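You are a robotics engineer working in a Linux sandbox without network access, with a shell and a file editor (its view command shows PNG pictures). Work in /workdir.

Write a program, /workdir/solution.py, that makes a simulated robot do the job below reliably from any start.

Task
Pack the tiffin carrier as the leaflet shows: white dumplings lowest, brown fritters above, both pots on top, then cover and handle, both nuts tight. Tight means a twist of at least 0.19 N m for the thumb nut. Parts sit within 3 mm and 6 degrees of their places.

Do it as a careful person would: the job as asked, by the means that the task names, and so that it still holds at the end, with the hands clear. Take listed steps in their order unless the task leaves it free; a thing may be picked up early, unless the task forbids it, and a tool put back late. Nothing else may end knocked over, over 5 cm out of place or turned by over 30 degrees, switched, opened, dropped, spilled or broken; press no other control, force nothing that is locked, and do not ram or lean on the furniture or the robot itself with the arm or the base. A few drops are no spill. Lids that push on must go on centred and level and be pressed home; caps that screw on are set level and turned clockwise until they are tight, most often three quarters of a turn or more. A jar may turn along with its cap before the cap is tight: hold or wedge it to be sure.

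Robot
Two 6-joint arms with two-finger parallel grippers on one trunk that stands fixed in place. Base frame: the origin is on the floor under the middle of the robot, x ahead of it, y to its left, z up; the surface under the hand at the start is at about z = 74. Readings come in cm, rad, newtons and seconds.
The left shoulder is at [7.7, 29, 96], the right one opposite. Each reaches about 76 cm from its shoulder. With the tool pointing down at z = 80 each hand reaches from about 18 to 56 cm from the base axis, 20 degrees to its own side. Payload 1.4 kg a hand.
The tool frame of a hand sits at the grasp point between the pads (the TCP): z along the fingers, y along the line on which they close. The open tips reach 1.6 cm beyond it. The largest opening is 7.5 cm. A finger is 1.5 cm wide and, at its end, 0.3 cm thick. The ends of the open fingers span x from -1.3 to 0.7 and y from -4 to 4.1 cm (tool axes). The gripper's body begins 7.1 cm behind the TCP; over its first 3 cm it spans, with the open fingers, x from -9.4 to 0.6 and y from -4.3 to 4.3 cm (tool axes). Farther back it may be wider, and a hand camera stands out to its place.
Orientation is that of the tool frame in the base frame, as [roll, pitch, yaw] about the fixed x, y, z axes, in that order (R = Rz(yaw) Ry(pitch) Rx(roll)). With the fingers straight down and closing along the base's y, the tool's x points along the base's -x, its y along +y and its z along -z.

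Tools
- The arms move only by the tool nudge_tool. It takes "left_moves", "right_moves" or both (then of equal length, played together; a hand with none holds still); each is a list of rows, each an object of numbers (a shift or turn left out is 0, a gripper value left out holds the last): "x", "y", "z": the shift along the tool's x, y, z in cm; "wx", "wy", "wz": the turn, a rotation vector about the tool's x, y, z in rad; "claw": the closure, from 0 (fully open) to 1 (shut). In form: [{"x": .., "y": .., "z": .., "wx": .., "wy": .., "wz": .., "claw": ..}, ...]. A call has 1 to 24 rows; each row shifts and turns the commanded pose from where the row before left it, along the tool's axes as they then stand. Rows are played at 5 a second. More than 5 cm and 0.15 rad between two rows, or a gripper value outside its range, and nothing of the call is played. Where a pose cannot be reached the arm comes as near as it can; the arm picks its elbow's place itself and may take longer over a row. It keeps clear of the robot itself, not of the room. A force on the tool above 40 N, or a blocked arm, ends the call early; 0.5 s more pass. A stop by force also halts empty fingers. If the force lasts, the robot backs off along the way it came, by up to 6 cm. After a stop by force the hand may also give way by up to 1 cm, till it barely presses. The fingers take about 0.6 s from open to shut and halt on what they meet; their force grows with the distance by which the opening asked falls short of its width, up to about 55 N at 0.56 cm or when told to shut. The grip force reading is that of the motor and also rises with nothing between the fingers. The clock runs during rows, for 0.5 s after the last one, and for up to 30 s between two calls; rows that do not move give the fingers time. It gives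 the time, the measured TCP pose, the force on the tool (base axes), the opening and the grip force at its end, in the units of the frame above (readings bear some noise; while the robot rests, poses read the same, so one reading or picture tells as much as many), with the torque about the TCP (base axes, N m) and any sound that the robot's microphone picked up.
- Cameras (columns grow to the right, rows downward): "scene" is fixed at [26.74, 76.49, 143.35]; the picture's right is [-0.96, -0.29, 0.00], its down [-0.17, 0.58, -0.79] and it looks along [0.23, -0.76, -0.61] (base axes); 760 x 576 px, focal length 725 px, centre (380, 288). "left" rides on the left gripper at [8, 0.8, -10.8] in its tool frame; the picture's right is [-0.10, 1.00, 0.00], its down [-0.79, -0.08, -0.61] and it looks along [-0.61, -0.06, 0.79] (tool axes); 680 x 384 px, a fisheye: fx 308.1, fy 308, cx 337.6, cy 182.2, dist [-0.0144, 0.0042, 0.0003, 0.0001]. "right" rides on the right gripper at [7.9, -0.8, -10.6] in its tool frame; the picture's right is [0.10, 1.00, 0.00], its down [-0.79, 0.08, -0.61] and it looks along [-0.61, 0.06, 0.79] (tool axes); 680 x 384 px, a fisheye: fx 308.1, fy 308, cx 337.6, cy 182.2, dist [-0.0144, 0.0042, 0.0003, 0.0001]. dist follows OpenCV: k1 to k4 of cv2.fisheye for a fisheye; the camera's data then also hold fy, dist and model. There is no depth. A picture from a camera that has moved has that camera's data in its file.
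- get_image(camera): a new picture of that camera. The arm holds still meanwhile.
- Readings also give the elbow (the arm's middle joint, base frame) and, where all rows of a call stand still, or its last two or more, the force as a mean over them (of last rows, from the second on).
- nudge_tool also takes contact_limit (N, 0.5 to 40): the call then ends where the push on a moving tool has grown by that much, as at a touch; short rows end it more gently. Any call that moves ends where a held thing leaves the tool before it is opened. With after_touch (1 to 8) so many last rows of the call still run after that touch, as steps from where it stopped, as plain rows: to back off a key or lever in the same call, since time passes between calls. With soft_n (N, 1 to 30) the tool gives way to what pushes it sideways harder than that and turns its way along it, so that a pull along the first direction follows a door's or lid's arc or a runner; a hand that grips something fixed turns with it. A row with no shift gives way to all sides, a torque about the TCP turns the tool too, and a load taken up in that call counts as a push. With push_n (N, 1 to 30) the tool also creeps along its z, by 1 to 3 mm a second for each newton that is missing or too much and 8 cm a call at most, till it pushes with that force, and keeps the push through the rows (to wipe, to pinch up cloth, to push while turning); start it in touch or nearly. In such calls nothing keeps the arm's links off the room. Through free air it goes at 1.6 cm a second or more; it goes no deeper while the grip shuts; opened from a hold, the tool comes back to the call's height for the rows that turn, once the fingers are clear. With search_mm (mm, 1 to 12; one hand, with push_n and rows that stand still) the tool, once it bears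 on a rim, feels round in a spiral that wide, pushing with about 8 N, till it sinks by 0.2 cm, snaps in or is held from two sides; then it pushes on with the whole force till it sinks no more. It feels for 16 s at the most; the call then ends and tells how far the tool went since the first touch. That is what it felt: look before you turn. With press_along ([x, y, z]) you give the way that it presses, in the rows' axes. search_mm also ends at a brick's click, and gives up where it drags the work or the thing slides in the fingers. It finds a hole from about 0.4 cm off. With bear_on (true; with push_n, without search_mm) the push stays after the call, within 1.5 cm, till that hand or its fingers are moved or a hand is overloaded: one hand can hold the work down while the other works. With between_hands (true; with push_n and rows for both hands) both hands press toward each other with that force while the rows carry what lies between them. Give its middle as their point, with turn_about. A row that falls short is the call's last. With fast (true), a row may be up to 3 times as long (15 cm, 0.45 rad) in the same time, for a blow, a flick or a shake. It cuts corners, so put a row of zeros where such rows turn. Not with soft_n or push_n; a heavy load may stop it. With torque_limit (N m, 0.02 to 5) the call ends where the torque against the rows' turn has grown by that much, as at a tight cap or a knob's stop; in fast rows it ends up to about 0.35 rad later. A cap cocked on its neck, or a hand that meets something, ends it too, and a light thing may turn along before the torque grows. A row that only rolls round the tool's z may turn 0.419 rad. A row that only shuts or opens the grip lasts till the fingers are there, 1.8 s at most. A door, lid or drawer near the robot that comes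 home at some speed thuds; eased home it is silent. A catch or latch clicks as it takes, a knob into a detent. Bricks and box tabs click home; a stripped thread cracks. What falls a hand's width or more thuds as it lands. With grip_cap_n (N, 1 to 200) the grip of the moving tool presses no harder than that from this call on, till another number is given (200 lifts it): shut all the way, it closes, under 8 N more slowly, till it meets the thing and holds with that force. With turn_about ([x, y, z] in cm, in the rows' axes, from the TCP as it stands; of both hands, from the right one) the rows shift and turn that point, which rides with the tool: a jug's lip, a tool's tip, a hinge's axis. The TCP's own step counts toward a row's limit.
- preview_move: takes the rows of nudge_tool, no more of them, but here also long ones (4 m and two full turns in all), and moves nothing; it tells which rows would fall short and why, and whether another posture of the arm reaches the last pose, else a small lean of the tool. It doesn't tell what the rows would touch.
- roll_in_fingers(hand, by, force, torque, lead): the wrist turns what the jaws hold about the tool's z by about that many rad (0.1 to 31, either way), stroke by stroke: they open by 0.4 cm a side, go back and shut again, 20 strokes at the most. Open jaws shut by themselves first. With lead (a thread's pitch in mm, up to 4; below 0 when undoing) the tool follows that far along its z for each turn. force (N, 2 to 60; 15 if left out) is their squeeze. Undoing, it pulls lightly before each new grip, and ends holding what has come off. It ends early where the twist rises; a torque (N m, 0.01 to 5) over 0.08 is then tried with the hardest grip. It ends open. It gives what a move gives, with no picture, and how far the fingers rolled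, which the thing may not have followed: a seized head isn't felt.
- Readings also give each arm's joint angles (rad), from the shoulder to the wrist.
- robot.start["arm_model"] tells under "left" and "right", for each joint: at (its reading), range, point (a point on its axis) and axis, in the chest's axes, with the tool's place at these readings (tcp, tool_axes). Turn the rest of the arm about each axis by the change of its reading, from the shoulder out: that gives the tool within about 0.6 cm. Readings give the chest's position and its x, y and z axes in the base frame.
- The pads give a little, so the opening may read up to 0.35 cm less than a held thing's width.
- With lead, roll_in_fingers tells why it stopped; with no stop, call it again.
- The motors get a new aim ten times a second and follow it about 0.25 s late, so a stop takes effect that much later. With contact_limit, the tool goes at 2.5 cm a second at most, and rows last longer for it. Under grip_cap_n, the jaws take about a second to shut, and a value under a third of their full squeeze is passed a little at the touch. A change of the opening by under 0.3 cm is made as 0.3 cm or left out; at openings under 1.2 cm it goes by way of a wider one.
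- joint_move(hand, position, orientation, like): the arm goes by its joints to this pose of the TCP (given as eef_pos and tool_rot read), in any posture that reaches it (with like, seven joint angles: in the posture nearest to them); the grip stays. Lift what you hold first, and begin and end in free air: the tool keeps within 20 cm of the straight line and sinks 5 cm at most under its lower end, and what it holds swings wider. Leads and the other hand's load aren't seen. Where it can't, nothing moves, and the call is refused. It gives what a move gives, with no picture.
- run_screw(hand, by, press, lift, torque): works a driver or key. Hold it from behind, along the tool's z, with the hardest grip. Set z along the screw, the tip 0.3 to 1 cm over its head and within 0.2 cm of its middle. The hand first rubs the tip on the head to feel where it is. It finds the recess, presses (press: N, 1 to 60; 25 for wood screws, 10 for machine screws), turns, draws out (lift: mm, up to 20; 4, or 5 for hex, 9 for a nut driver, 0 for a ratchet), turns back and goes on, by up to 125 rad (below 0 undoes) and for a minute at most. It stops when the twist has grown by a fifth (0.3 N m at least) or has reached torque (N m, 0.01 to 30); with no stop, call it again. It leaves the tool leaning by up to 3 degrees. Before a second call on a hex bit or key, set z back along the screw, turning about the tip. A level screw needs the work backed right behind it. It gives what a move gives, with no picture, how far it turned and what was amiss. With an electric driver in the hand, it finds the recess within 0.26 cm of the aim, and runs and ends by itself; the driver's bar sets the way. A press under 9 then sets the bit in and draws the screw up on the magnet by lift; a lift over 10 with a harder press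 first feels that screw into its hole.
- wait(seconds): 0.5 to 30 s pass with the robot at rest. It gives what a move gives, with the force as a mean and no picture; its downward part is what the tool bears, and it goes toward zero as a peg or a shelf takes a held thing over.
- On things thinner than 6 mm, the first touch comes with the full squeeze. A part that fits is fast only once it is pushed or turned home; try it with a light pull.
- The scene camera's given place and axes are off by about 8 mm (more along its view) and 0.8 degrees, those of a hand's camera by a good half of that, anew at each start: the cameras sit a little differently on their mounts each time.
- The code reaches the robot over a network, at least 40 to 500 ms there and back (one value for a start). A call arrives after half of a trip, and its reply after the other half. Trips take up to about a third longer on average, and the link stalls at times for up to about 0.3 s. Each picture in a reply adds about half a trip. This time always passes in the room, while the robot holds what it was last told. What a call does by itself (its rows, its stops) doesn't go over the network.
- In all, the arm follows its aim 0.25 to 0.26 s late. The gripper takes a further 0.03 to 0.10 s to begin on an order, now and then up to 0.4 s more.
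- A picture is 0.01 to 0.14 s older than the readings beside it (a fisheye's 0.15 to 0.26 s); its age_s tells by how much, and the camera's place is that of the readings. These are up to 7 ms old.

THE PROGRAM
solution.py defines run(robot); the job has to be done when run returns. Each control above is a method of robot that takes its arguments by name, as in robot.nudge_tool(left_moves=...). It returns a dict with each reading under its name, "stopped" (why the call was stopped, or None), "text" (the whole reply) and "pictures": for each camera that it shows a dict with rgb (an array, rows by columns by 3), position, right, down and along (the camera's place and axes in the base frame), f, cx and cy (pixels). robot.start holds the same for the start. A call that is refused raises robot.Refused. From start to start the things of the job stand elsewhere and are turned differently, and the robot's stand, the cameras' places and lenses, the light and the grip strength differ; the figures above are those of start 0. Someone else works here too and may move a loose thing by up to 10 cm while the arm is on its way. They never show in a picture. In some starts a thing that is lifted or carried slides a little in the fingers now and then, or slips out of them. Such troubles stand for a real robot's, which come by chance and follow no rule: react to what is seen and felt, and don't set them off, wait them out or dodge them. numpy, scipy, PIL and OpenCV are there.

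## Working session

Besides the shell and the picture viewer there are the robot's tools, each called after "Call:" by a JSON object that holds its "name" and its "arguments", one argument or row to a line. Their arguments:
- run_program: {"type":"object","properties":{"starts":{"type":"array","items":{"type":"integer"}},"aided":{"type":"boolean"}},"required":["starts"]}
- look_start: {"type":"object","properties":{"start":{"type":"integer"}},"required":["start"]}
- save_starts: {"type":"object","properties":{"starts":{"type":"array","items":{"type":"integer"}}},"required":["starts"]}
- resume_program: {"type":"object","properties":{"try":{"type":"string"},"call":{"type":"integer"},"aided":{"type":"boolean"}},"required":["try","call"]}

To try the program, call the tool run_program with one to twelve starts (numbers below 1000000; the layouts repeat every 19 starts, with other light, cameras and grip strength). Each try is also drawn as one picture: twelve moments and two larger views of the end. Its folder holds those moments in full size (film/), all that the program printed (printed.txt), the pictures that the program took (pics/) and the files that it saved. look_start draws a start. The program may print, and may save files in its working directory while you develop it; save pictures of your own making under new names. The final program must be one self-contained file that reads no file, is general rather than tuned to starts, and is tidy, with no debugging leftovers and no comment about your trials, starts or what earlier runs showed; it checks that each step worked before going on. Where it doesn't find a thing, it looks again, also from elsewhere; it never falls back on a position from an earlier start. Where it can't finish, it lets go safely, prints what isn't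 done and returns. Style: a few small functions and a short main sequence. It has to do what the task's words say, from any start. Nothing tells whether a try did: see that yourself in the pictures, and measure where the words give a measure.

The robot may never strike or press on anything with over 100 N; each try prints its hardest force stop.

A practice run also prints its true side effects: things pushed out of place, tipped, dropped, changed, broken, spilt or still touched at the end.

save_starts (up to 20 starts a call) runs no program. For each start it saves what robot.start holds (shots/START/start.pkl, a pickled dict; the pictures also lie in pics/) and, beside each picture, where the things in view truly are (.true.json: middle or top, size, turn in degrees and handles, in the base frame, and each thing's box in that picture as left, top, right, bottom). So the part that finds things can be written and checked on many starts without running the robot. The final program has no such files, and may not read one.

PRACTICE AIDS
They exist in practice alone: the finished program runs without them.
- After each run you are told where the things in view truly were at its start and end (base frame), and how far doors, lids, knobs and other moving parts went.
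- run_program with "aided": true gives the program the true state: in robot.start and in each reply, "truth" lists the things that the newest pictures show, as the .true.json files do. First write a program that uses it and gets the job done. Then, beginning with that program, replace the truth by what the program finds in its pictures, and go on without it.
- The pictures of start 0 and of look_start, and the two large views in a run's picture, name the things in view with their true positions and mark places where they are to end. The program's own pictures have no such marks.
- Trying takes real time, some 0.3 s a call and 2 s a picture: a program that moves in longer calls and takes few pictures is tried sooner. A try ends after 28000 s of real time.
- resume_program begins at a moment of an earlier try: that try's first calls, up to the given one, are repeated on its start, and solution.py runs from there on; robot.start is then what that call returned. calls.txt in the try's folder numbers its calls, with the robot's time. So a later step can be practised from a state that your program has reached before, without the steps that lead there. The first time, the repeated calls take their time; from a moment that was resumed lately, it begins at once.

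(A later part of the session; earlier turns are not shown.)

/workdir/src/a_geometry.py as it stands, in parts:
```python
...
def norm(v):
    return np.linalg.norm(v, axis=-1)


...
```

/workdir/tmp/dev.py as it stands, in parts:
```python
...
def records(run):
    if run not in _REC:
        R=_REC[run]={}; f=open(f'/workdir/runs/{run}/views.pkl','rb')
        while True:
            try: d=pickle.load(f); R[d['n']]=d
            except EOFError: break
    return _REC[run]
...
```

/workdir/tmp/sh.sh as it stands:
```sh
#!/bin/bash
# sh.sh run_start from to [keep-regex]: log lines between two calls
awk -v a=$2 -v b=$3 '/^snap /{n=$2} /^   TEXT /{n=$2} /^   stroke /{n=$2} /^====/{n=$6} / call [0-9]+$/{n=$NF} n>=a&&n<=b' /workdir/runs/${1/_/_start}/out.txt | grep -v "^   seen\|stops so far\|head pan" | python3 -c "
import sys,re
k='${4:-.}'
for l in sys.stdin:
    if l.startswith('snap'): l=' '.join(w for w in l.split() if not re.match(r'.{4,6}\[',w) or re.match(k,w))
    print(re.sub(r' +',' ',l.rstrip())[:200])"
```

```bash
cd /workdir; cat src/d_arm.py; cat src/g_act.py
```

```text
# ---------------------------------------------------------------- moving an arm

HEEL = np.array([-7, 0, -16, 1])    # the back of the wrist in the tool frame


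class Trouble(Exception):
    """A step did not work; it may be tried again."""


def between(A, B, share):
    return A @ step(twist(inv(A) @ B) * share)


class Arm:
    """An arm that is moved by the true pose of its grasp point."""

    def __init__(self, robot, side):
        self.robot, self.side, self.chain = robot, side, Chain(robot.start, side)
        self.swing = self.chain.at[0]
        self.take(robot.start)
        self.aimed, self.balks = self.q, []     # its command, and where its wrist was when a move failed

    def take(self, reply):
        angles = np.array(reply[self.side + "_joint angles"])[Chain.JOINTS]
        q = self.chain.ik(read_pose(reply, self.side), angles)
        self.q = angles if q is None else q
        self.swing = np.clip(self.swing, self.q[0] - Chain.PLAY, self.q[0] + Chain.PLAY)
        self.width, self.squeeze = reply[self.side + "_gripper_width"], reply[self.side + "_finger_force"]
        self.reply = reply  #D

    @property
    def bent(self):
        return np.r_[self.swing, (self.q + self.chain.sag(self.q))[1:]]

    @property
    def T(self):
        return self.chain.hand(self.bent)

    @property
    def lag(self):
        """How far the motors trail their command, by friction or by what the hand touches."""
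        return self.aimed + self.chain.droop(self.q) - self.q

    def heading(self, p):
        return bearing(p - self.chain.base)

    def at(self, p, lean, turn=0, roll=0):
        return pose(p, aim(self.heading(p) + turn, lean, roll))

    def motors(self, T, near=None):
        """The motor angles for a pose, which is drawn in if it lies just beyond the arm's reach."""
        for back in (0, 0.4, 0.8, 1.4, 2, 3, 4.5):
            q = self.chain.motors(moved(T, -back * toward(self.heading(T[:3, 3]))), near)
            if q is not None:
                return q
        raise Trouble(f"the {self.side} arm does not reach {T[:3, 3].round(1)}")

    def send(self, rows, **options):
        reply = self.robot.nudge_tool(**{self.side + "_moves": rows}, **options)
        self.take(reply)
        if reply["stopped"]:
            self.aimed = self.q
            raise Trouble(reply["stopped"])
        if "out of reach" in reply["text"]:
            self.balk("fell short")

    def balk(self, reason):
        """Gives up a move, and notes the place as one to be shunned."""
        self.aimed = self.q - self.chain.droop(self.q)
        self.balks.append(self.T @ HEEL)
        self.anchor()
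        raise Trouble(f"the {self.side} arm {reason}")

    def play(self, angles, pace, **options):
        """Commands motor angles one after the other, with straight rows between them."""
        command, rows = self.chain.fk(self.aimed), []
        for A, B in zip([self.aimed] + angles, angles):
            A, B = self.chain.fk(A), self.chain.fk(B)
            way = twist(inv(A) @ B)
            n = int(max(norm(way[:3]) / pace, norm(way[3:]) / 0.14)) + 1
            for k in range(1, n + 1):
                row = twist(inv(command) @ between(A, B, k / n))
                row = np.r_[row[:3].round(2), row[3:].round(4)]
                command = command @ step(row)
                rows.append(dict(zip(("x", "y", "z", "wx", "wy", "wz"), row.tolist())))
        self.aimed = angles[-1]
        for k in range(0, len(rows), 24):
            self.send(rows[k:k + 24], **options)

    def go(self, T, pace=4.5):
        """Swings to a pose by the joints, eased in and out."""
        q = self.motors(T)
        fine = np.linspace(self.aimed, q - self.chain.droop(q), 13)
        poses = [self.chain.fk(q) for q in fine]
        steps = np.array([twist(inv(A) @ B) for A, B in zip(poses, poses[1:])])
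        way = np.r_[0, np.cumsum(np.maximum(norm(steps[:, :3]) / pace, norm(steps[:, 3:]) / 0.135) + 1e-6)]
        shares = np.linspace(0, 1, int(1.35 * way[-1]) + 4)[1:]
        shares = way[-1] * (0.4 * shares + 0.3 * (1 - np.cos(np.pi * shares)))
        self.play(list(np.array([np.interp(shares, way, q) for q in fine.T]).T), 4.8)

    def anchor(self):
        """Gives the command once more as a whole pose, since rows only add to it and their errors pile up."""
        T = self.chain.fk(self.aimed)
        with suppress(self.robot.Refused):
            self.take(self.robot.joint_move(hand=self.side, position=T[:3, 3].tolist(),
                                            orientation=Rotation.from_matrix(T[:3, :3]).as_euler("xyz").tolist(),
                                            like=np.insert(self.aimed, 2, 0).tolist()))

    def line(self, *stops, lag=0, pace=1.5, **options):
        """Moves through poses in straight lines, with the command ahead by a lag."""
        offset = self.q - self.bent + self.chain.sag(self.bent)
        angles = [self.motors(T, self.q) + offset for T in stops]
        self.play([q - self.chain.droop(q) + lag for q in angles], pace, **options)

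    def settle(self, T, within=0.08, tries=5, play=0.15):
        """Works off what friction leaves between the hand and T; the height may be off by some play."""
        for _ in range(tries):
            goal = moved(T, UP * np.clip(self.T[2, 3] - T[2, 3], -play, play))
            miss = twist(inv(self.T) @ goal)
            if max(norm(miss[:3]), 8 * norm(miss[3:])) < within:
                break
            self.line(goal, lag=np.clip(self.lag, -0.025, 0.025))

    def bear(self, mass, centre=np.zeros(3)):
        """Takes up a load, or gives it off, where the hand is."""
        change, self.chain.mass, self.chain.centre = abs(mass - self.chain.mass), mass, centre
        if change > 0.03:
            self.play([self.q - self.chain.droop(self.q)], 0.8)

    def push(self, force):
        """The lag with which the hand presses straight down on its load."""
        return self.chain.droop(self.q, force / 9.81)

    def open(self, width):
        self.send([{"claw": float(np.clip(1 - width / 7.5, 0, 1))}], grip_cap_n=200)

    def shut(self, force):
        self.send([{"claw": 1.0}], grip_cap_n=force)

    def cradle(self, width):
        """Takes a soft thing with the lightest grip. The fingers close in steps of 0.3 cm, so they start from where
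        one step ends at the width at which it is held, and are not asked to go much farther."""
        self.open(width + 0.99)
        self.send([{"claw": 1 - (width - 0.38) / 7.5}], grip_cap_n=1)

    def rest(self):
        for _ in range(4):
            before = self.q
            self.take(self.robot.wait(seconds=0.5))
            if abs(self.q - before).max() < 0.002:
                break

    def look(self):
        self.rest()
        picture = self.robot.get_image(camera=self.side)["pictures"][self.side]
        return View(picture, self.chain, self.bent, self.width)


# ---------------------------------------------------------------- getting about

def travel(scene, arm, T):
    """Takes the hand, and what it holds, to T by a way that keeps clear."""
    load, other = scene.held(arm), scene.other(arm)
    if not scene.held(other) and (other.T[1, 3] - T[1, 3]) * np.sign(other.chain.base[1]) < 18 \
            and norm(other.T[:3, 3] - parking(other)[:3, 3]) > 5:
        park(scene, other)
    limbs = [other.chain.limbs(other.q) + 3.5 * way for way in np.r_[np.eye(3), -np.eye(3)]]
    obstacles = np.concatenate([scene.obstacles(load), apply(other.T, HAND)] + limbs)
    tree = cKDTree(obstacles)
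    corners = np.array([[0, 0, 0], [0, 0, -18], [9, 0, -10], [0, 10, 3], [0, -10, 3], [-10, 0, 3]])

    def room(hand):
        near = obstacles[tree.query_ball_point(apply(hand, [0, 0, -8]), 20)]
        cloud = apply(hand @ load.local, load.kind.cloud[::2]) if load else hand[None, :3, 3]
        return min(hand_room(arm, hand, near, arm.width), clearance(scene, hand, arm.width),
                   tree.query(cloud, distance_upper_bound=6)[0].min(), cloud[:, 2].min() - TABLE)

    def apart(A, B):
        return norm(apply(A, corners) - apply(B, corners)).max()

    def spare(angles, worst):
        """The least room beyond what is needed; near the ends less is needed."""
        least = 9
        for a, b in zip([arm.q] + angles, angles):
            for q in np.linspace(a, b, 3 + int(apart(arm.chain.hand(a), arm.chain.hand(b)) / 1.2))[1:]:
                hand = arm.chain.hand(q + arm.chain.sag(q))
                least = min(least, room(hand) - min([4] + [r - 0.4 + 0.25 * apart(hand, end) for end, r in ends]))
                if least < worst:
                    return least
        return least

    def lifted(hand, rise, back):
        return moved(hand, rise * UP - back * toward(arm.heading(hand[:3, 3])))

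    ends, goal, way = [(end, room(end)) for end in (arm.T, T)], arm.motors(T), (-99, [])
    for rise, back in ((0, 0), (4, 0), (4, 5), (8, 0), (8, 6), (13, 4), (13, 12), (4, 14), (18, 8), (18, 16), (24, 14)):
        first, last = lifted(arm.T, rise, back), lifted(T, rise, back)
        for stops in ([first], [last], [first, last], [first, lifted(T, rise / 3, back / 3)],
                      [lifted(arm.T, rise / 3, back / 3), last]) if rise else ([],):
            angles = [arm.chain.motors(stop) for stop in stops] + [goal] if way[0] < 0 else [None]
            if all(q is not None for q in angles):
                way = max(way, (spare(angles, way[0]), stops), key=lambda w: w[0])
    if way[0] < 0: print('   travel spare',round(way[0],1),len(way[1]),arm.side,arm.T[:3,3],T[:3,3])  #D
    for stop in way[1] + [T]:
        arm.go(stop, 3 if load or way[0] < 0 else 4.5)
    arm.anchor()


def parking(arm):
    return arm.at([24, 1.45 * arm.chain.base[1], 100], 15)


def park(scene, arm):
    travel(scene, arm, parking(arm))


def lower(arm, T, within=0.1):
    """Comes down onto T from straight above."""
    arm.line(moved(T, 1.2 * UP))
    if arm.T[2, 3] > T[2, 3] + 3.2:
        arm.balk("met something on its way down")
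    arm.settle(moved(T, 1.2 * UP), 0.15, 2, 0.4)
    arm.line(moved(T, 0.45 * UP), lag=arm.lag)
    arm.settle(moved(T, 0.35 * UP), within, 4, 0.2)
    arm.line(T, lag=arm.lag)
    arm.settle(T, 1.5 * within, 3, 0.1)


def round_about(p, degrees):
    return pose(p, yawed(degrees)) @ pose(-p)


def wiggle(arm, T, about, radius, lag):
    """Circles round T in a widening and closing spiral, and turns a little about a point."""
    arm.line(*[moved(round_about(about, 5 * radius * np.sin(4 * np.pi * s)) @ T, radius * np.sin(np.pi * s) * toward(1000 * s))
               for s in np.linspace(0, 1, 23)[1:]], lag=lag)


# ---------------------------------------------------------------- looking

# Where a hand stands to look about: x, y toward its own side, z, lean, turn toward its own side, roll.
OVERVIEW = [(27, 8, 100, 0, 0, 0), (27, 32, 100, 0, 0, 0), (42, 32, 100, 12, 0, 0), (50, 44, 101, 22, 0, 0),
            (54, 26, 101, 28, 0, 0), (42, 8, 100, 15, 0, 0)]
LEAFLET_VIEWS = [(50, 10, 98, 30, -10, 0), (52, 0, 98, 45, 0, 0), (55, 5, 98, 60, 25, 0), (50, 5, 98, 40, -30, 0),
                 (50, 10, 99, 30, 0, 90), (55, 0, 99, 55, 0, 60), (55, 0, 99, 55, 0, -60), (50, 10, 99, 30, 0, -90)]


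def tour(scene, stations):
    """Pictures from both hands at some stations."""
    views, aside = [], scene.aside
    for arm, side in ((scene.right, -1), (scene.left, 1)):
        park(scene, scene.other(arm))
        arm.open(7.5)
        for k, (x, y, z, lean, turn, roll) in enumerate(stations):
            T = arm.at([x, side * y - 5 + aside, z], lean, side * turn + 2 * aside, roll)
            if arm.chain.motors(moved(T, -2 * toward(arm.heading(T[:3, 3])))) is not None:
                arm.go(T) if k else travel(scene, arm, T)
                views.append(arm.look())
    return views


def survey(scene):
    """Calibrates both hands' cameras on the leaflet, and finds everything."""
    for arm in scene.arms:
        arm.chain.errors, arm.chain.level = np.zeros(15), np.eye(4)
    scene.things, views = [], tour(scene, OVERVIEW + LEAFLET_VIEWS)
    marks = Landmarks()
    marks.learn(views)
    marks.adjust(views, [50, 30, 20, 10, 5, 3, 2, 1, 1, 0.7, 0.7, 0.7])
    for arm in scene.arms:
        arm.chain.white = marks.paper(arm.chain)
    merit, carrier = max(sightings(views, CARRIER, 5, TABLE), key=lambda found: found[0], default=(0, None))
    if merit < 0.85:
        raise Trouble("the carrier was not found")
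    level = pose([*carrier.T[:2, 3], TABLE], yawed(wrap(bearing(carrier.T[:3, 0]) + 90, 180) - 90))
    T = carrier.T @ pose(R=yawed(180 * (level[:3, 0] @ carrier.T[:3, 0] < 0)))
    for arm in scene.arms:
        arm.chain.level = level @ inv(T)
    for view in views:
        view.update()
    carrier.put(level)
    points = apply(scene.left.chain.level, marks.points)
    scene.leaflet = points[cKDTree(points).query(points, 5)[0][:, -1] < 2][::3]
    scene.carrier, scene.things, scene.floor = carrier, [carrier], floor_map(views)
    take_stock(scene, views)


def gaze(scene, part, unlike=None):
    """A close picture of a thing from the handiest place, or from one unlike another view's."""
    point, obstacles, options = part.middle, scene.obstacles(part), []
    far = obstacles[norm(obstacles - point) > 6] - point
    for arm in scene.arms:
        for heading in arm.heading(point) + np.arange(-60, 61, 15):
            for rise, lean, away in ((65, 3, 19), (55, 13, 19), (45, 23, 19), (35, 33, 19), (45, 32, 22), (35, 42, 25)):
                sight, R = aim(heading, 90 - rise)[:, 2], aim(heading, lean)
                hand = pose(point - (away + part.kind.radius) * sight - R @ arm.chain.camera[:3, 3], R)
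                cost = strain(arm, hand) + abs(lean - 13) / 40 + away / 10 + norm(arm.T[:3, 3] - hand[:3, 3]) / 100
                cost += 3 * ((far @ sight < 0) & (norm(np.cross(far, sight)) < 2.5)).any()
                cost += 2 * (unlike is not None and sight @ unit(point - unlike.T[:3, 3]) > 0.85)
                options.append((cost if hand_room(arm, hand, obstacles, 7.5) > 2.5 else np.inf, arm, hand))
    cost, arm, hand = min(options, key=lambda option: option[0])
    if np.isinf(cost):
        raise Trouble(f"the {part.kind.name} cannot be looked at")
    travel(scene, arm, hand)
    arm.open(7.5)
    return arm.look()


def examine(scene, part, least=0.5):
    """Finds from close by how a loose thing lies."""
    first = gaze(scene, part)
    upright = pose(part.middle - part.kind.height / 2 * UP, yawed(bearing(part.T[:3, 0])))
    T, share = size_up(part.kind, part.T if part.fallen else upright, [first, gaze(scene, part, first)])
    print('   examine',part.kind.name,T[:3,3],round(tilt(T)),round(bearing(T[:3,2])),round(share,2))  #D
    if share < least:
        raise Trouble(f"the {part.kind.name} is not where it was")
    part.put(T)


TIER_SPREAD = leeway((0.3, 0.3, 0.2), (0.7, 0.7, 0.5))


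def refit(thing, views, spread, least=0.45):
    T, share = search(thing.kind.outline, thing.T, views, spread)
    print('   refit',thing.kind.name,T[:3,3],'by',twist(inv(thing.T)@T)*[1,1,1,57,57,57],round(share,2))  #D
    if share < least:
        raise Trouble(f"the {thing.kind.name} is not where it was expected")
    thing.put(T, thing.holder)


def bare_rods(scene, eye, others):
    """Those stretches of the rods' edges that neither the stack nor some other parts hide."""
    o = rods_outline(eye)
    for part in scene.stack()[1:] + others:
        kind = part.kind
        lug = 1.3, kind.under - 0.1, kind.under + 0.5
        for x, cylinder in (0, (kind.radius + 0.15, 0, kind.height)), (ROD, lug), (-ROD, lug):
            frame = inv(part.T @ pose([x, 0, 0])) @ scene.carrier.T
            o = o[in_sight(apply(frame, o[:, :3]), apply(frame, eye), *cylinder)]
    return o


def sight_rods(scene, view, spreads, *others):
    """Measures where the rods are, with ever wider spreads in cm and degrees; tells whether they were seen."""
    carrier = scene.carrier
    for k, (shift, turn) in enumerate(spreads):
        T, share = search(lambda eye: bare_rods(scene, eye, list(others)), carrier.T, [view],
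                          leeway((shift, shift, 0.01), (0.05, 0.05, turn)), 0.8, 8 + int(30 * shift))
        print('   rods by',twist(inv(carrier.T)@T)*[1,1,1,57,57,57],round(share,2),len(trace(lambda eye: bare_rods(scene, eye, list(others)),T,view,2)[0]),round(bearing(T[:3,0]),1))  #D
        if share > 0.55:
            carrier.put(T)
            return True
    return False


def sight_stack(scene, view, shift, turn):
    """Measures where the carrier stands by its rods and its topmost part; tells whether they were seen."""
    carrier, top = scene.carrier, scene.stack()[-1]
    T, share = search(lambda eye: np.r_[bare_rods(scene, eye, []), placed(inv(carrier.T) @ top.T, top.kind.outline, eye)],
                      carrier.T, [view], leeway((shift, shift, 0.15), (0.05, 0.05, turn)), 0.7, 8 + int(30 * shift))
    print('   stack by',twist(inv(carrier.T)@T)*[1,1,1,57,57,57],round(share,2),round(bearing(T[:3,0]),1))  #D
    if share > 0.45:
        carrier.put(pose([*T[:2, 3], np.clip(T[2, 3], TABLE - 0.3, TABLE + 0.3)], yawed(bearing(T[:3, 0]))))
    return share > 0.45


def face_carrier(scene, height):
    """A picture from in front of the carrier, looking down on a height over its foot."""
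    arm, heading = scene.right, wrap(bearing(scene.carrier.T[:3, 1]), 180)
    travel(scene, arm, pose(scene.carrier.T[:3, 3] + max(height + 8, 19.5) * UP - 5.5 * toward(heading), aim(heading, 30)))
    return arm.look()


# ---------------------------------------------------------------- taking and leaving

def gripped(arm, kind):
    pressing = arm.squeeze > 0.7 or kind.soft and arm.width > kind.width - 0.17
    return pressing and max(kind.width - 0.7, 0.08) < arm.width < kind.width + 0.45


def slips(part, size):
    """The ways in which a held part may have slid and turned between the pads."""
    hand = inv(part.local)
    x, y, z = hand[:3, :3].T
    axle = (BAR, toward(0)) if part.kind is HANDLE else (0 * UP, UP)
    return np.c_[leeway(0.08, 0.4 if part.kind is HANDLE else 1.2), np.r_[size * x, 0, 0, 0], np.r_[size * z, 0, 0, 0],
                 hinge(apply(hand, [0, 0, 0.8]), y, 12 * size), hinge(*axle, 12 * size * part.kind.lugged)]


def check_hold(arm, part):
    """Finds how a part sits in the hand, and returns the picture. A ball only has to be there."""
    kind, view = part.kind, arm.look()
    if not gripped(arm, kind):
        raise Trouble(f"the {kind.name} is not in the hand")
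    if kind.soft:
        return view
    if kind is HANDLE:      # the pads set its bar square
        part.local = pose(R=yawed(-wrap(bearing(part.local[:3, 0]), 180))) @ part.local

    def near(guess, size, tries):
        found = search(kind.outline, guess, [view], slips(part, size), 0.8, tries)
        return by_lugs(kind.outline, found[0], [view], 16) if kind.radius == 7 else found

    T, share = near(part.T, 0.4 if kind.lugged else 0.2, 24)
    for pivot in (0, 10, -10, 20, -20, 30, -30, 40, -40, 0):
        if share < (0.65 if pivot else 0.8):
            other = near(arm.T @ pose(R=rot([0, np.radians(pivot), 0])) @ part.local if pivot else T, 0.4, 8 if pivot else 24)
            T, share = other if other[1] > share + 0.05 + abs(pivot) / 300 else (T, share)
    print('   hold',kind.name,arm.width,T[:3,3],round(tilt(T),1),'by',twist(inv(part.T)@T)*[1,1,1,57,57,57],round(share,2))  #D
    if share < 0.4:
        raise Trouble(f"the {kind.name} sits oddly in the hand")
    part.put(T, arm)
    return view


def above_ground(scene, hand, opening):
    return moved(hand, max(0.2 - clearance(scene, hand, opening), 0) * UP)


def confirm(scene, part, view):
    """Fits a thing that is about to be taken to a picture; tells whether it was near where it was expected."""
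    before = part.middle
    if isinstance(part.holder, Thing):
        refit(part.holder, [view], TIER_SPREAD, 0.35)
    elif part.holder:
        refit(part, [view], leeway(0.5, (4, 4, 3)), 0.4)
    else:
        try:
            refit(part, [view], leeway((0.3, 0.3, 0.15), 0.1 if part.kind.soft else 1.5), 0.5)
        except Trouble:
            examine(scene, part)
            return False
        if part.kind.soft and norm(part.middle - before) < 0.8:     # one picture tells little of a ball's distance
            ray = unit(part.middle - view.T[:3, 3])
            part.put(moved(part.T, ray * (ray @ (before - part.middle))))
    return bool(part.holder) or norm(part.middle - before) < 1.2


def pick(scene, arm, part, grip):
    """Takes a thing from where it lies or from the other hand; tells whether it lay as expected."""
    kind, giver, opening = part.kind, part.holder, gape(part)
    travel(scene, arm, hover(part.T @ grip))
    arm.open(opening)
    if not confirm(scene, part, arm.look()):
        return False
    lower(arm, above_ground(scene, part.T @ grip, opening))
    arm.cradle(kind.width) if kind.soft else arm.shut(kind.force)
    if not gripped(arm, kind):
        raise Trouble(f"the fingers missed the {kind.name}")
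    T = part.T
    part.put(moved(T, -arm.T[:3, 1] * (arm.T[:3, 1] @ (T @ grip - arm.T)[:3, 3])), arm)
    arm.bear(kind.mass, part.local[:3, 3])
    if isinstance(giver, Arm):
        giver.bear(0)
        giver.open(2.4)
        giver.line(moved(giver.T @ pose([0, 0, -3]), 3.5 * UP))
    else:
        arm.line(moved(arm.T, max(4, depth_on_rods(scene, part) + 1.5) * UP))
    check_hold(arm, part)
    return True


def depth_on_rods(scene, part):
    """How far a part's lugs are below the rods' tips, if it is between the rods."""
    x, y, z = apply(inv(scene.carrier.T), part.T[:3, 3])
    return TIPS - z - part.kind.under if part.kind.lugged and np.hypot(x, y) < 3 else 0


def let_go(part, holder=None):
    arm = part.holder
    part.put(part.T, holder)
    arm.bear(0)
    arm.open(5 if part.fallen else max(part.kind.width + 0.8, 1.4))
    arm.line(moved(arm.T, 4.5 * unit(UP - arm.T[2, 1] * arm.T[:3, 1])))     # up, within the fingers' plane


def holding(scene, part, T, rises=(0, 4)):
    """The cheapest way to hold a part at T in its present grip: the cost, and the turn about its axis."""
    turns = TURNS[::36 if part.kind.lugged else 1]
    cost = hand_costs(scene, part.holder, part, T, turns @ inv(part.local), part.kind.width + 0.7, rises)
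    return cost.min(), turns[cost.argmin()]


def set_down(scene, part, places):
    """Leaves a held part at the best of some places."""
    arm = part.holder
    cost, turn, T = min(((*holding(scene, part, T), T) for T in places), key=lambda o: o[0], default=(np.inf, 0, 0))
    if np.isinf(cost):
        raise Trouble(f"there is no place to leave the {part.kind.name}")
    travel(scene, arm, moved(T @ turn @ inv(part.local), 3.5 * UP))
    check_hold(arm, part)
    lower(arm, above_ground(scene, moved(T @ turn @ inv(part.local), 0.05 * UP), part.kind.width + 0.8), 0.25)
    let_go(part)


def put_away(scene, part):
    """Leaves a held part upright if its grip allows that, else just as it hangs in the hand."""
    try:
        set_down(scene, part, sum(resting(scene, part), []))
    except Trouble:
        arm, foot = part.holder, np.r_[part.middle[:2], part.cloud[:, 2].min()]
        hands = np.array([pose(spot) @ turn @ moved(arm.T, -foot) for spot in free_spots(scene, part) for turn in TURNS[::3]])
        hands = np.array([above_ground(scene, hand, arm.width + 0.8) for hand in hands]).reshape(-1, 4, 4)
        cost = strain(arm, hands) + 9 * (hand_room(arm, hands, scene.obstacles(part)) < 0.5)
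        if np.isinf(cost.min(initial=np.inf)):
            raise
        travel(scene, arm, moved(hands[cost.argmin()], 3.5 * UP))
        lower(arm, hands[cost.argmin()], 0.25)
        let_go(part)


def resting(scene, part):
    """Poses in which a part may be left: upright, then on its side and upside down if it can lie so."""
    kind, spots = part.kind, [pose(spot) for spot in free_spots(scene, part)]
    others = cKDTree(scene.obstacles(part))
    upright = [spot @ turn for spot in spots for turn in TURNS[:36 if kind.lugged else 1:6]]
    if part.fallen:     # it is left on an edge of its feet, from where it rocks upright
        upright = [T @ pose(0.7 * UP, rot([0.42 * side, 0, 0])) for T in upright for side in (1, -1)]
    yield [T for T in upright if others.query(apply(T, kind.cloud))[0].min() > 1]
    if 90 in kind.leans:
        on_side = pose(kind.radius * UP, rot([0, np.pi / 2, 0])) @ pose(-0.66 * kind.height * UP)
        yield [spot @ turn @ on_side for spot in spots[:3] for turn in TURNS[::6]]
    if 180 in kind.leans:
        yield [spot @ pose(kind.height * UP, rot([0, np.pi, 0])) for spot in spots[:5]]


def shift(scene, part, gets, puts, limit):
    """Leaves a thing where it can be taken better, if that costs less than a limit. It may take several such moves."""
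    kind = part.kind
    for places in resting(scene, part):
        options = []
        for T in places:
            there = {arm: reach_costs(scene, arm, T @ kind.grips, gape(part)) for arm in scene.arms}
            later = min((there[arm] + puts[arm]).min() for arm in scene.arms)
            options += [(alike(kind, there[arm]) + later, arm, T) for arm in scene.arms]
        for cost, arm, T in sorted(options, key=lambda option: (gets[option[1]] + option[0]).min())[:12]:
            cost = cost + gets[arm]
            if cost.min() < limit:
                cost += alike(kind, hand_costs(scene, arm, part, T, kind.grips, gape(part)))
            if cost.min() < limit:
                print('   shift',arm.side,round(cost.min(),1),best(cost),T[:3,3],round(tilt(T)),round(bearing(T[:3,2])))  #D
                if pick(scene, arm, part, kind.grips[best(cost)]):
                    set_down(scene, part, [T])
                    if part.fallen:
                        part.put(pose(T[:3, 3] - 0.7 * UP, yawed(bearing(T[:3, 0]))))
                return True
        puts = {arm: reduce(np.minimum, [o[0] for o in options if o[1] is arm], np.inf) for arm in scene.arms}
    return False


def nearest_loose(scene, kind):
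    """The handiest loose thing of a kind. If none is known, doubtful sightings get a closer look."""
    for doubt in sorted((t for t in scene.doubts if t.kind is kind), key=scene.doubts.get, reverse=True)[:3]:
        if not scene.on(None, kind) and scene.is_new(doubt):
            del scene.doubts[doubt]
            with suppress(Trouble):
                examine(scene, doubt, 0.58)
                scene.things += [doubt] * scene.is_new(doubt)
    if not scene.on(None, kind):
        raise Trouble(f"a {kind.name} was not found")
    return min(scene.on(None, kind), key=lambda t: norm(t.middle - scene.right.chain.base) - 99 * depth_on_rods(scene, t))


def bring(scene, part, place_costs):
    """Gets a thing into a hand, in a grip that suits its place."""
    kind = part.kind
    puts = {arm: alike(kind, place_costs(arm, part)) for arm in scene.arms}
    for _ in range(7):
        if kind is NUT or part.fallen:
            examine(scene, part)
        abreast = abs((part.T @ kind.grips)[..., 2, 1]) < (0.12 if part.fallen else 0.6)    # both fingers get down beside it
        gets = {arm: np.where(abreast, hand_costs(scene, arm, part, part.T, kind.grips, gape(part)), np.inf)
                for arm in scene.arms}
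        arm = min(scene.arms, key=lambda arm: (gets[arm] + puts[arm]).min())
        cost = gets[arm] + puts[arm]
        meet = meeting(scene, kind, gets[scene.left], puts[scene.right]) if kind in WELLS else [np.inf]
        print('  bring',kind.name,part.T[:3,3],arm.side,round(cost.min(),1),np.array(best(cost)),*[np.round([gets[a].min(),puts[a].min()],1) for a in scene.arms],'meet',round(meet[0],1))  #D
        if meet[0] < cost.min():
            if pick(scene, scene.left, part, meet[1]):
                travel(scene, scene.left, meet[3] @ inv(part.local))
                check_hold(scene.left, part)
                pick(scene, scene.right, part, meet[2])
                park(scene, scene.left)
                return part
        elif cost.min() > 4 and shift(scene, part, gets, puts, cost.min() - 1.5):
            continue
        elif np.isinf(cost.min()):
            raise Trouble(f"the {kind.name} is out of reach")
        elif pick(scene, arm, part, kind.grips[best(cost)]):
            return part
    raise Trouble(f"the {kind.name} could not be taken")
```

```bash
cd /workdir; cat > tmp/t93.py <<'E'
import sys; sys.path.insert(0,'tmp')
from dev import *
for s in sys.argv[1:]:
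    R=records('066_start'+s); last=None; print('==',s)
    for n in sorted(R):
        for t in R[n]['truth']:
            if 'tiffin' in t['name'] or 'base' in t['name'] or 'frame' in t['name']:
                c=np.array(t['centre'])
                if last is None or norm(c-last[0])>0.5 or abs(t['yaw']-last[1])>4: print(n,R[n]['tag'],R[n]['side'],t['name'],c,t['yaw']); last=(c,t['yaw'])
E
python3 tmp/t93.py 92 85 76 | head -60; grep -n "Trouble\|====" runs/066_start92/out.txt | cut -c1-150
```

```text
== 92
7 tour right tiffin carrier [57.4 -8.2 82.5] -85.0
209 gaze left tiffin carrier [53.4 -5.8 82.5] -66.0
1401 face_carrier right tiffin carrier [53.5 -6.3 82.5] -65.0
== 85
8 tour right tiffin carrier [ 58.5 -13.5  82.5] -100.0
1335 face_carrier right tiffin carrier [ 59.1 -13.1  82.5] -106.0
1420 face_carrier right tiffin carrier [ 59.8 -12.9  82.5] -113.0
== 76
7 tour right tiffin carrier [ 65.3 -10.2  82.5] -83.0
1652 tour right tiffin carrier [67.7 -8.8 82.5] -107.0
36:==== step 1 done, call 104 t 202.1 cpu 49 wall 350
67:==== step 2 done, call 167 t 313.7 cpu 53 wall 432
81:Trouble with the dumplings: the four-well tier is not where it was expected.
191:==== step 3 done, call 457 t 773.7 cpu 109 wall 861
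217:==== step 4 done, call 514 t 866.0 cpu 113 wall 943
275:==== step 5 done, call 653 t 1070.6 cpu 123 wall 1142
302:==== step 6 done, call 713 t 1165.7 cpu 127 wall 1260
312:Trouble with the pots: the pot is not where it was.
355:==== step 7 done, call 867 t 1427.4 cpu 155 wall 1548
379:==== step 8 done, call 914 t 1501.2 cpu 158 wall 1692
407:==== step 9 done, call 967 t 1588.1 cpu 162 wall 1905
425:Trouble with the first nut: the nut is not where it was.
465:==== step 10 done, call 1209 t 1996.2 cpu 176 wall 2694
491:==== step 11 done, call 1280 t 2107.9 cpu 178 wall 2923
603:==== step 12 done, call 1639 t 2923.5 cpu 186 wall 4845
```

```bash
cd /workdir; awk '$1>=322 && $1<=350' runs/066_start84/trace.txt | cut -c1-210; echo; awk '$1>=455 && $1<=470' runs/066_start84/trace.txt | cut -c1-210; bash tmp/sh.sh 066_84 322 352 'rice' | head -30; cat src/h_pack.py
```

```text
324 446.3 send/play/go r 7 [46.4  -4.88 89.83] lag [ 0.1   0.07 -0.28] [-0.1  0.2 -0.1] F [2.7, 2.9, -1.2] M [0.01, -0.06, -0.05] w 3.31 0.7
325 448.9 send/play/go r 10 [62.63 -9.66 93.17] lag [-0.21  0.19  0.19] [-0.2  0.   0.7] F [-0.8, 0.5, 1.0] M [-0.01, 0.03, -0.06] w 3.31 0.9
326 451.0 send/play/go r 7 [68.29 -7.63 85.23] lag [-0.18  0.18  0.18] [-0.2  0.2  0.6] F [-4.5, -1.8, 0.8] M [0.0, 0.02, 0.06] w 3.31 1.5
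327 451.8 anchor r [68.32 -7.72 85.14] lag [-0.16  0.09  0.09] [-0.2  0.2  0.3]
331 455.7 send/play/line r 4 [68.08 -7.59 80.57] lag [-0.15  0.33  0.29] [-0.   0.2  0.6] F [-5.8, -2.8, 3.3] M [-0.04, 0.18, 0.11] w 3.31 1.2
332 456.5 send/play/line r 1 [68.18 -7.9  80.55] lag [-0.04  0.24  0.37] [ 0.  -0.1  0.3] F [1.6, 0.8, 2.2] M [-0.03, 0.08, 0.02] w 3.31 0.8
333 457.5 send/play/line r 1 [67.84 -7.84 79.08] lag [-0.31  0.37  0.12] [-0.1  0.1  0.3] F [-12.3, -5.0, 1.9] M [0.05, -0.14, 0.11] w 3.31 0.7
334 458.4 send/play/line r 1 [68.21 -8.09 79.04] lag [-0.16  0.07  0.08] [-0.1  0.3 -0.1] F [-12.9, -3.9, 1.9] M [0.05, -0.12, -0.02] w 3.31 0.5
335 459.3 send/play/line r 1 [68.26 -8.05 78.99] lag [-0.02 -0.01  0.02] [-0.  -0.  -0.1] F [9.8, 4.8, -3.6] M [-0.05, 0.07, -0.13] w 3.31 1.4
336 461.1 send/play/line r 1 [68.19 -8.02 78.86] lag [0. 0. 0.] [0. 0. 0.] F [-0.4, -0.1, 0.0] M [0.03, -0.02, -0.03] w 2.84 1.5
339 464.4 send/open/free_hands l 1 [ 25.93  44.56 100.3 ] lag [ 0.01  0.02 -0.01] [-0.1 -0.1 -0.2] F [0.6, 0.2, -0.6] M [-0.01, -0.03, -0.02] w 3.56 0.1
340 465.2 send/play/line l 1 [ 25.93  44.56 100.3 ] lag [ 0.  0. -0.] [-0. -0. -0.] F [0.8, -0.4, -0.4] M [-0.03, -0.03, -0.01] w 3.56 0.0
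342 467.4 send/play/line r 2 [68.02 -8.02 80.02] lag [-0.28 -0.03 -1.07] [-0.3  0.8  0. ] F [-0.2, 0.5, -2.4] M [-0.02, -0.07, 0.01] w 2.84 1.3
343 470.7 send/play/go r 10 [ 56.67 -12.13  92.53] lag [-0.18 -0.06 -0.57] [-0.3  0.7  0.1] F [6.9, 1.9, -1.3] M [-0.03, 0.04, -0.06] w 2.84 0.9
344 474.0 send/play/go r 13 [ 54.55 -35.34  94.94] lag [ 0.01  0.05 -0.44] [0.  0.4 0.7] F [4.0, -0.1, -0.6] M [-0.01, -0.02, 0.0] w 2.84 1.2
345 476.8 send/play/go r 11 [ 66.18 -36.74  82.39] lag [-0.26  0.07 -0.07] [0.  0.5 0.1] F [-4.5, 0.4, 0.8] M [0.0, 0.04, -0.04] w 2.84 1.1
346 477.6 anchor r [ 66.23 -36.67  82.52] lag [-0.21  0.14  0.06] [0.1 0.3 0.1]
349 480.0 send/play/line r 2 [ 66.35 -36.75  80.44] lag [-0.09  0.09  0.24] [0.1 0.2 0.1] F [-8.1, 0.1, 2.6] M [0.03, 0.07, -0.05] w 2.84 0.8
350 480.9 send/play/line r 1 [ 66.35 -36.83  79.15] lag [-0.05  0.16  0.11] [0.1 0.1 0.2] F [2.8, 0.2, 2.3] M [0.02, 0.14, -0.05] w 2.84 1.0

455 640.9 send/open/pick r 1 [ 65.37 -36.15  83.82] lag [-0.01  0.08  0.17] [ 0.1 -0.2  0.4] F [-1.9, -0.1, 0.6] M [-0.05, -0.04, 0.01] w 5.0 0.0
458 643.5 send/play/line r 3 [ 66.51 -37.05  80.09] lag [-0.25  0.12  0.36] [ 0.2 -0.  -0.2] F [-8.3, 0.5, 2.0] M [0.01, 0.03, -0.03] w 5.0 0.0
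459 644.5 send/play/line r 1 [ 66.86 -37.13  80.07] lag [-0.15  0.17  0.34] [ 0.1 -0.1 -0. ] F [-9.1, 1.1, 2.4] M [-0.01, -0.14, -0.17] w 5.0 0.0
460 645.3 send/play/line r 1 [ 66.83 -37.17  78.77] lag [-0.07  0.17  0.15] [-0.  -0.1  0. ] F [-2.5, 0.5, 1.9] M [0.03, 0.1, -0.03] w 5.0 0.0
461 646.1 send/play/line r 1 [ 66.91 -37.13  78.72] lag [0.08 0.22 0.35] [-0.1 -0.3  0.1] F [1.6, 0.7, 1.7] M [0.02, 0.13, -0.01] w 5.0 0.2
462 647.0 send/play/line r 1 [ 66.78 -37.19  78.6 ] lag [0.09 0.17 0.32] [-0.2 -0.2  0.2] F [-2.4, 1.0, 0.3] M [0.02, -0.03, 0.0] w 5.0 0.0
463 647.8 send/open/cradle r 1 [ 66.79 -37.16  78.61] lag [0.1  0.2  0.33] [-0.1 -0.3  0.2] F [0.0, 0.4, -0.2] M [-0.02, -0.01, -0.05] w 4.21 0.0
464 650.0 send/cradle/pick r 1 [ 66.79 -37.24  78.58] lag [0. 0. 0.] [0. 0. 0.] F [1.7, -0.1, -0.5] M [0.0, 0.05, 0.0] w 2.81 0.1
467 652.8 send/open/free_hands l 1 [ 25.96  44.47 100.23] lag [0. 0. 0.] [0. 0. 0.] F [-0.7, 0.4, -0.3] M [0.02, -0.01, -0.04] w 7.45 0.0
469 654.8 send/open/free_hands l 1 [ 25.96  44.47 100.23] lag [0. 0. 0.] [0. 0. 0.] F [-1.0, -0.5, 0.3] M [-0.02, -0.03, -0.04] w 7.45 0.0
470 655.6 send/play/line l 1 [ 25.96  44.47 100.23] lag [0. 0. 0.] [0. 0. 0.] F [0.2, -0.8, -0.1] M [0.01, 0.01, -0.03] w 7.45 0.0
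snap 323 443.7 check_hold r [49.6 -2.7 80.6] 3.31 riceng[52.2,-2.2,80.0]y-156t3
 nest 0.9 0.05
snap 330 454.0 check_hold r [66.5 -8.2 83.7] 3.31 riceng[69.1,-7.9,83.2]y-177t2 riceng[69.2,-13.1,76.8]y-99t0 riceng[64.3,-13.3,76.8]y-59t0 riceng[64.2,-8.3,76.8]y-44t0
 refit four-well tier [ 64.63 -10.96 74.76] by [ 0.03 -0.3 0.01 -0.25 -0.06 -0.06] 0.9
 TEXT 336 stopped in row 1 (right hand): the held thing left the tool; the commanded pose is now the measured one
 from fill/nest/lower/settle/line/play/send call 336
Trouble with the dumplings: stopped in row 1 (right hand): the held thing left the tool; the commanded pose is now the measured one.
snap 348 478.8 check_hold r [ 64.2 -36.6 81.3] 2.84 riceng[66.9,-36.7,80.6]y144t1
 wells [4.25 1.05 1.76 1.04]


# ---------------------------------------------------------------- tiers, cover and handle

ENDS = np.array([(ROD, 0, 0), (-ROD, 0, 0)])


def thread(scene, part, seat):
    """Slides a held part's lugs down the rods, till it sits at a height over the carrier's foot."""
    arm, carrier = part.holder, scene.carrier
    top = TIPS - part.kind.under

    def hand(height):
        options = [carrier.T @ pose(height * UP) @ turn @ inv(part.local) for turn in TURNS[::36]]
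        return min(options, key=lambda T: norm(rotvec(T[:3, :3].T @ posture[:3, :3])))

    def height():
        print('   holes',(apply(inv(carrier.T) @ part.T, [[ROD, 0, 0], [-ROD, 0, 0]]) - [0,0,top]).round(2).tolist(),'lag',np.degrees(arm.lag).round(1))  #D
        return apply(inv(carrier.T) @ part.T, ENDS)[:, 2].max()

    def coax(below, lag=0):
        for radius in (0.2, 0.4):
            if height() <= below:
                return True
            wiggle(arm, hand(max(height() - 0.4, seat)), carrier.T[:3, 3], radius, lag + arm.push(1))
        return height() <= below

    for attempt in range(4):
        cost, turn = holding(scene, part, carrier.T @ pose(seat * UP), (0, top + 1 - seat))
        if np.isinf(cost):
            raise Trouble(f"the {part.kind.name} has turned in the fingers")
        posture = carrier.T @ turn @ inv(part.local)
        if attempt % 2 == 0:
            travel(scene, arm, lookout(scene, part, hand(TIPS + 1.5)))
            if not sight_rods(scene, check_hold(arm, part), [(0.2, 0.4), (0.5, 0.8)], part):
                raise Trouble("the carrier is not where it was expected")
            travel(scene, arm, hand(TIPS + 1.5))
        arm.line(hand(top + 1.3))
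        arm.settle(hand(top + 0.9), 0.15, 3, 0.3)
        sight_rods(scene, check_hold(arm, part), [(0.25, 0.5) if attempt % 2 else (0.1, 0.25)], part)
        arm.line(hand(top + 0.5), lag=arm.lag)
        arm.settle(hand(top + 0.3), 0.06, 6, 0.1)
        lag = arm.lag
        height()  #D
        arm.line(hand(top - 0.4), lag=lag + arm.push(0.3), pace=0.2)
        if coax(top - 0.65, lag):
            break
        arm.line(hand(top + 2), hand(TIPS + 1.5))
    else:
        raise Trouble(f"the {part.kind.name} does not go onto the rods")
    for goal in np.linspace(top - 1, seat, int((top - seat) / 3) + 2)[1:]:
        arm.line(hand(goal), lag=arm.push(1), pace=0.8)
        coax(goal + 0.6)
    let_go(part)


def lookout(scene, part, hand):
    """A pose beside a hand's place from which its camera sees both rods past the part that it holds."""
    arm, carrier, options = part.holder, scene.carrier, []
    ahead, middle = arm.heading(carrier.T[:3, 3]), apply(hand @ part.local, 2 * UP)
    for away, way, yaw, pitch in product((6, 10, 14, 18), range(90, 271, 30), (0, -25, 25), (0, 20)):
        R = yawed(yaw) @ rot(np.radians(pitch) * unit(np.cross(UP, (hand @ arm.chain.camera)[:3, 2])))
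        T = pose(middle + away * toward(ahead + way) + pitch / 6 * UP, R) @ moved(hand, -middle)
        camera = inv(carrier.T) @ T @ arm.chain.camera
        o = bare_rods(scene, camera[:3, 3], [Thing(part.kind, T @ part.local)])[:, :3]
        o = o[in_picture(apply(inv(camera), o))]
        shown = min((o[:, 0] > 0).sum(), (o[:, 0] < 0).sum(), 18) + 0.05 * len(o)
        options.append((shown - 6 * strain(arm, T) - away / 3 - abs(yaw) / 12 - pitch / 6, T))
        options[-1]+=((away,way,yaw,pitch,(o[:, 0] > 0).sum(), (o[:, 0] < 0).sum()),)  #D
    print('   lookout',*max(options, key=lambda option: option[0])[2])  #D
    return max(options, key=lambda option: option[0])[1]


def in_picture(p):
    """Whether points, given in a hand camera's axes, lie well inside its picture and clear of the fingers."""
    angles = np.arccos(unit(p)[..., 2:]) * unit(p[..., :2])
    fingers = abs(angles[..., 0]) < np.minimum(0.2 + 1.2 * angles[..., 1], 0.55)
    return (norm(angles) < 0.98) & (abs(angles[..., 1]) < 0.56) & ~fingers


def seated(scene, kind, seat):
    """Looks for a part of a kind between the rods. If it sits on them at a height, it is noted as packed."""
    view, carrier = face_carrier(scene, seat + kind.under), scene.carrier
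    if not sight_rods(scene, view, [(0.3, 0.5), (1.5, 4)], Thing(kind, carrier.T @ pose(seat * UP))):
        raise Trouble("the carrier is not where it was expected")
    place = carrier.T @ pose(seat * UP)
    fits = [search(kind.outline, moved(place, rise * UP), [view], leeway((0.2, 0.2, 0.3), (2, 2, 1)), tries=4)
            for rise in np.arange(0, TIPS - kind.under + 0.7 - seat, 0.8)]
    T, share = max(fits, key=lambda f: f[1] * (f[0][2, 3] > place[2, 3] - 0.35))
    if kind.radius == 7:
        T, share = by_lugs(kind.outline, T, [view], 30)
    print('   seated?',kind.name,twist(inv(place)@T)*[1,1,1,57,57,57],round(share,2))  #D
    if share > 0.55 and T[2, 3] > place[2, 3] - 0.35:
        part = Thing(kind, T)
        if not scene.missing(kind):
            scene.things.remove(min(scene.on(None, kind)[::-1], key=lambda t: norm(t.middle - part.middle) > 8))
        scene.things.append(part)
        if norm(apply(T, ENDS) - apply(place, ENDS)).max() > 0.6 or tilt(T) > 3 or T[2, 3] > place[2, 3] + 0.3:
            return False
        part.put(place, carrier)
    sight_stack(scene, view, 0.3, 1.5)
    return abs(scene.stack()[-1].T[2, 3] - carrier.T[2, 3] - seat) < 0.1


def stack(scene, kind, seat):
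    """Puts a tier, the cover or the handle onto the rods."""
    def place_costs(arm, part):
        """Only grips count in which the camera sees a lug and the rod under it, or the handle's near foot.
        It sees them poorly in flat grips, so these are a last resort."""
        way, place = TIPS - kind.under + 1 - seat, scene.carrier.T @ pose(seat * UP)
        cost = hand_costs(scene, arm, part, place, kind.grips, kind.width + 1.2, (0, way / 2, way))
        for spare in (0.7, 1.4, 2.1, 3.5):      # some reach is kept in reserve
            cost += 0.7 * np.isinf(strain(arm, moved(place, (way + spare) * UP) @ kind.grips))
        spots = [(6.8, 0, 0.4)] if kind is HANDLE else [(ROD, 0, kind.under + z) for z in (0.5, -2.5)]
        cameras = np.linalg.inv(kind.grips @ arm.chain.camera)
        seen = np.array([[(cameras @ turn @ [*spot, 1])[..., :3] for spot in spots] for turn in TURNS[::36]])
        shown = in_picture(seen) & ((unit(seen)[..., 1] < -0.3) | (kind is not HANDLE))
        flat = kind.grips[..., 2, 2] + 0.7
        return np.where(shown.all(1).any(0) & (flat < 0.1), cost + (flat > 0) * (6 + 30 * flat), np.inf)

    if not seated(scene, kind, seat):
        thread(scene, bring(scene, nearest_loose(scene, kind), place_costs), seat)
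        if not seated(scene, kind, seat):
            raise Trouble(f"the {kind.name} does not sit right")


# ---------------------------------------------------------------- dumplings, fritters and pots

DROPS = (0.05, 0.4, 0.8, 1.2)   # how high over its well a thing may be let go, where the fingers lack room


def nest(scene, part, well):
    """Sets a held ball or pot into a well of the topmost tier."""
    arm, kind, tier = part.holder, part.kind, scene.stack()[-1]
    cost, turn, drop = min(((*holding(scene, part, tier.T @ pose(well + drop * UP), (0, 3, 6)), drop) for drop in DROPS),
                           key=lambda option: option[0] + 3 * option[2])
    print('   nest',round(cost,1),drop)  #D
    if np.isinf(cost):
        raise Trouble(f"the {kind.name} cannot be set into its well in this grip")

    def hand(height):
        return pose(apply(tier.T, well + height * UP), scene.carrier.T[:3, :3]) @ turn @ inv(part.local)

    travel(scene, arm, hand(6))
    refit(tier, [check_hold(arm, part)], TIER_SPREAD, 0.35)
    lower(arm, hand(drop), 0.07)
    print('   lowered',apply(inv(tier.T),part.T[:3,3])-well,np.degrees(arm.lag).round(1))  #D
    if kind is POT and part.T[2, 3] - apply(tier.T, well)[2] > drop + 0.25:
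        wiggle(arm, hand(drop), part.middle, 0.25, arm.push(0.5))
    let_go(part, tier)


def look_in(scene, tier, kind):
    """Finds how the things lie in a tier: all of a kind that are not known to lie elsewhere."""
    tier.put(scene.carrier.T @ pose(tier.local[2, 3] * UP), scene.carrier)
    outside = [t for t in scene.on(None, kind) if norm((t.middle - tier.middle)[:2]) > tier.kind.radius]
    wells, views, found = list(WELLS[tier.kind]), [], []
    floor = [np.array([x, y, wells[0][2]]) for x, y in product(np.arange(-5, 5.1, 1), repeat=2) if np.hypot(x, y) < 5.5]
    for places in wells, wells + floor:
        if len(found) < kind.count - len(outside):
            views.append(gaze(scene, tier, *views))
            seen = Thing(tier.kind, tier.T)
            refit(seen, views[-1:], TIER_SPREAD)
            views[-1].T = tier.T @ inv(seen.T) @ views[-1].T
            found = contents(tier, kind, views, places)[:kind.count - len(outside)]
    for thing in found:
        thing.put(thing.T, tier)
    scene.things = [t for t in scene.things if t.kind is not kind] + outside + found


def misfit(part, well):
    """How far a thing in a tier is from sitting in a well, as a share of what is allowed."""
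    return max(norm((part.local[:3, 3] - well)[:2]) / 0.3, tilt(part.local) / 6)


def well_costs(scene, arm, part, well):
    """The cost of each grip for setting a part into a well; better it is steep enough for the camera to see the tier."""
    kind, tier = part.kind, scene.stack()[-1]
    costs = [3 * drop + hand_costs(scene, arm, part, tier.T @ pose(well + drop * UP), kind.grips, kind.width + 0.7, (0, 3, 6))
             for drop in DROPS]
    return np.min(costs, 0) + 4 * (kind.grips[..., 2, 2] > -0.6)


def hardest_first(scene, tier, kind):
    """A tier's wells, sorted by how hard they are to get at when the others are full."""
    full, things = [Thing(kind, tier.T @ pose(well)) for well in WELLS[tier.kind]], scene.things
    scene.things = [t for t in things if t.kind is not kind] + full
    costs = [min(well_costs(scene, arm, part, well).min() for arm in scene.arms) for part, well in zip(full, WELLS[tier.kind])]
    print('   wells',np.array(costs))  #D
    scene.things = things
    return WELLS[tier.kind][np.argsort(costs)[::-1]]


def fill(scene, kind):
    """Fills the wells of the topmost tier, and sets right what is off their middles if the fingers get at it."""
    def allowed(part, k):
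        handy = any(np.isfinite(hand_costs(scene, arm, part, part.T, kind.grips, gape(part))).any() for arm in scene.arms)
        return 0.75 + 0.12 * corrections[k] ** 2 if handy else 2.2

    tier, corrections = scene.stack()[-1], Counter()
    wells = hardest_first(scene, tier, kind)
    for _ in range(5 * len(wells)):
        look_in(scene, tier, kind)
        inside = scene.on(tier, kind)
        done = {k: part for part, k in product(inside, range(len(wells)))
                if misfit(part, wells[k]) < 2.2 and misfit(part, wells[k]) < allowed(part, k)}
        print('  fill',[round(min(misfit(t,w) for w in wells),2) for t in inside],len(done))  #D
        todo = [k for k in range(len(wells)) if k not in done]
        if not todo:
            return
        strays = [(part, k) for part in inside if part not in done.values() for k in todo]
        if strays:
            part, k = min(strays, key=lambda stray: norm(stray[0].local[:3, 3] - wells[stray[1]]))
            corrections[k] += 1
        else:
            part, k = nearest_loose(scene, kind), todo[0]
        nest(scene, bring(scene, part, lambda arm, part: well_costs(scene, arm, part, wells[k])), wells[k])
    raise Trouble(f"a {kind.name} does not stay in its well")
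```

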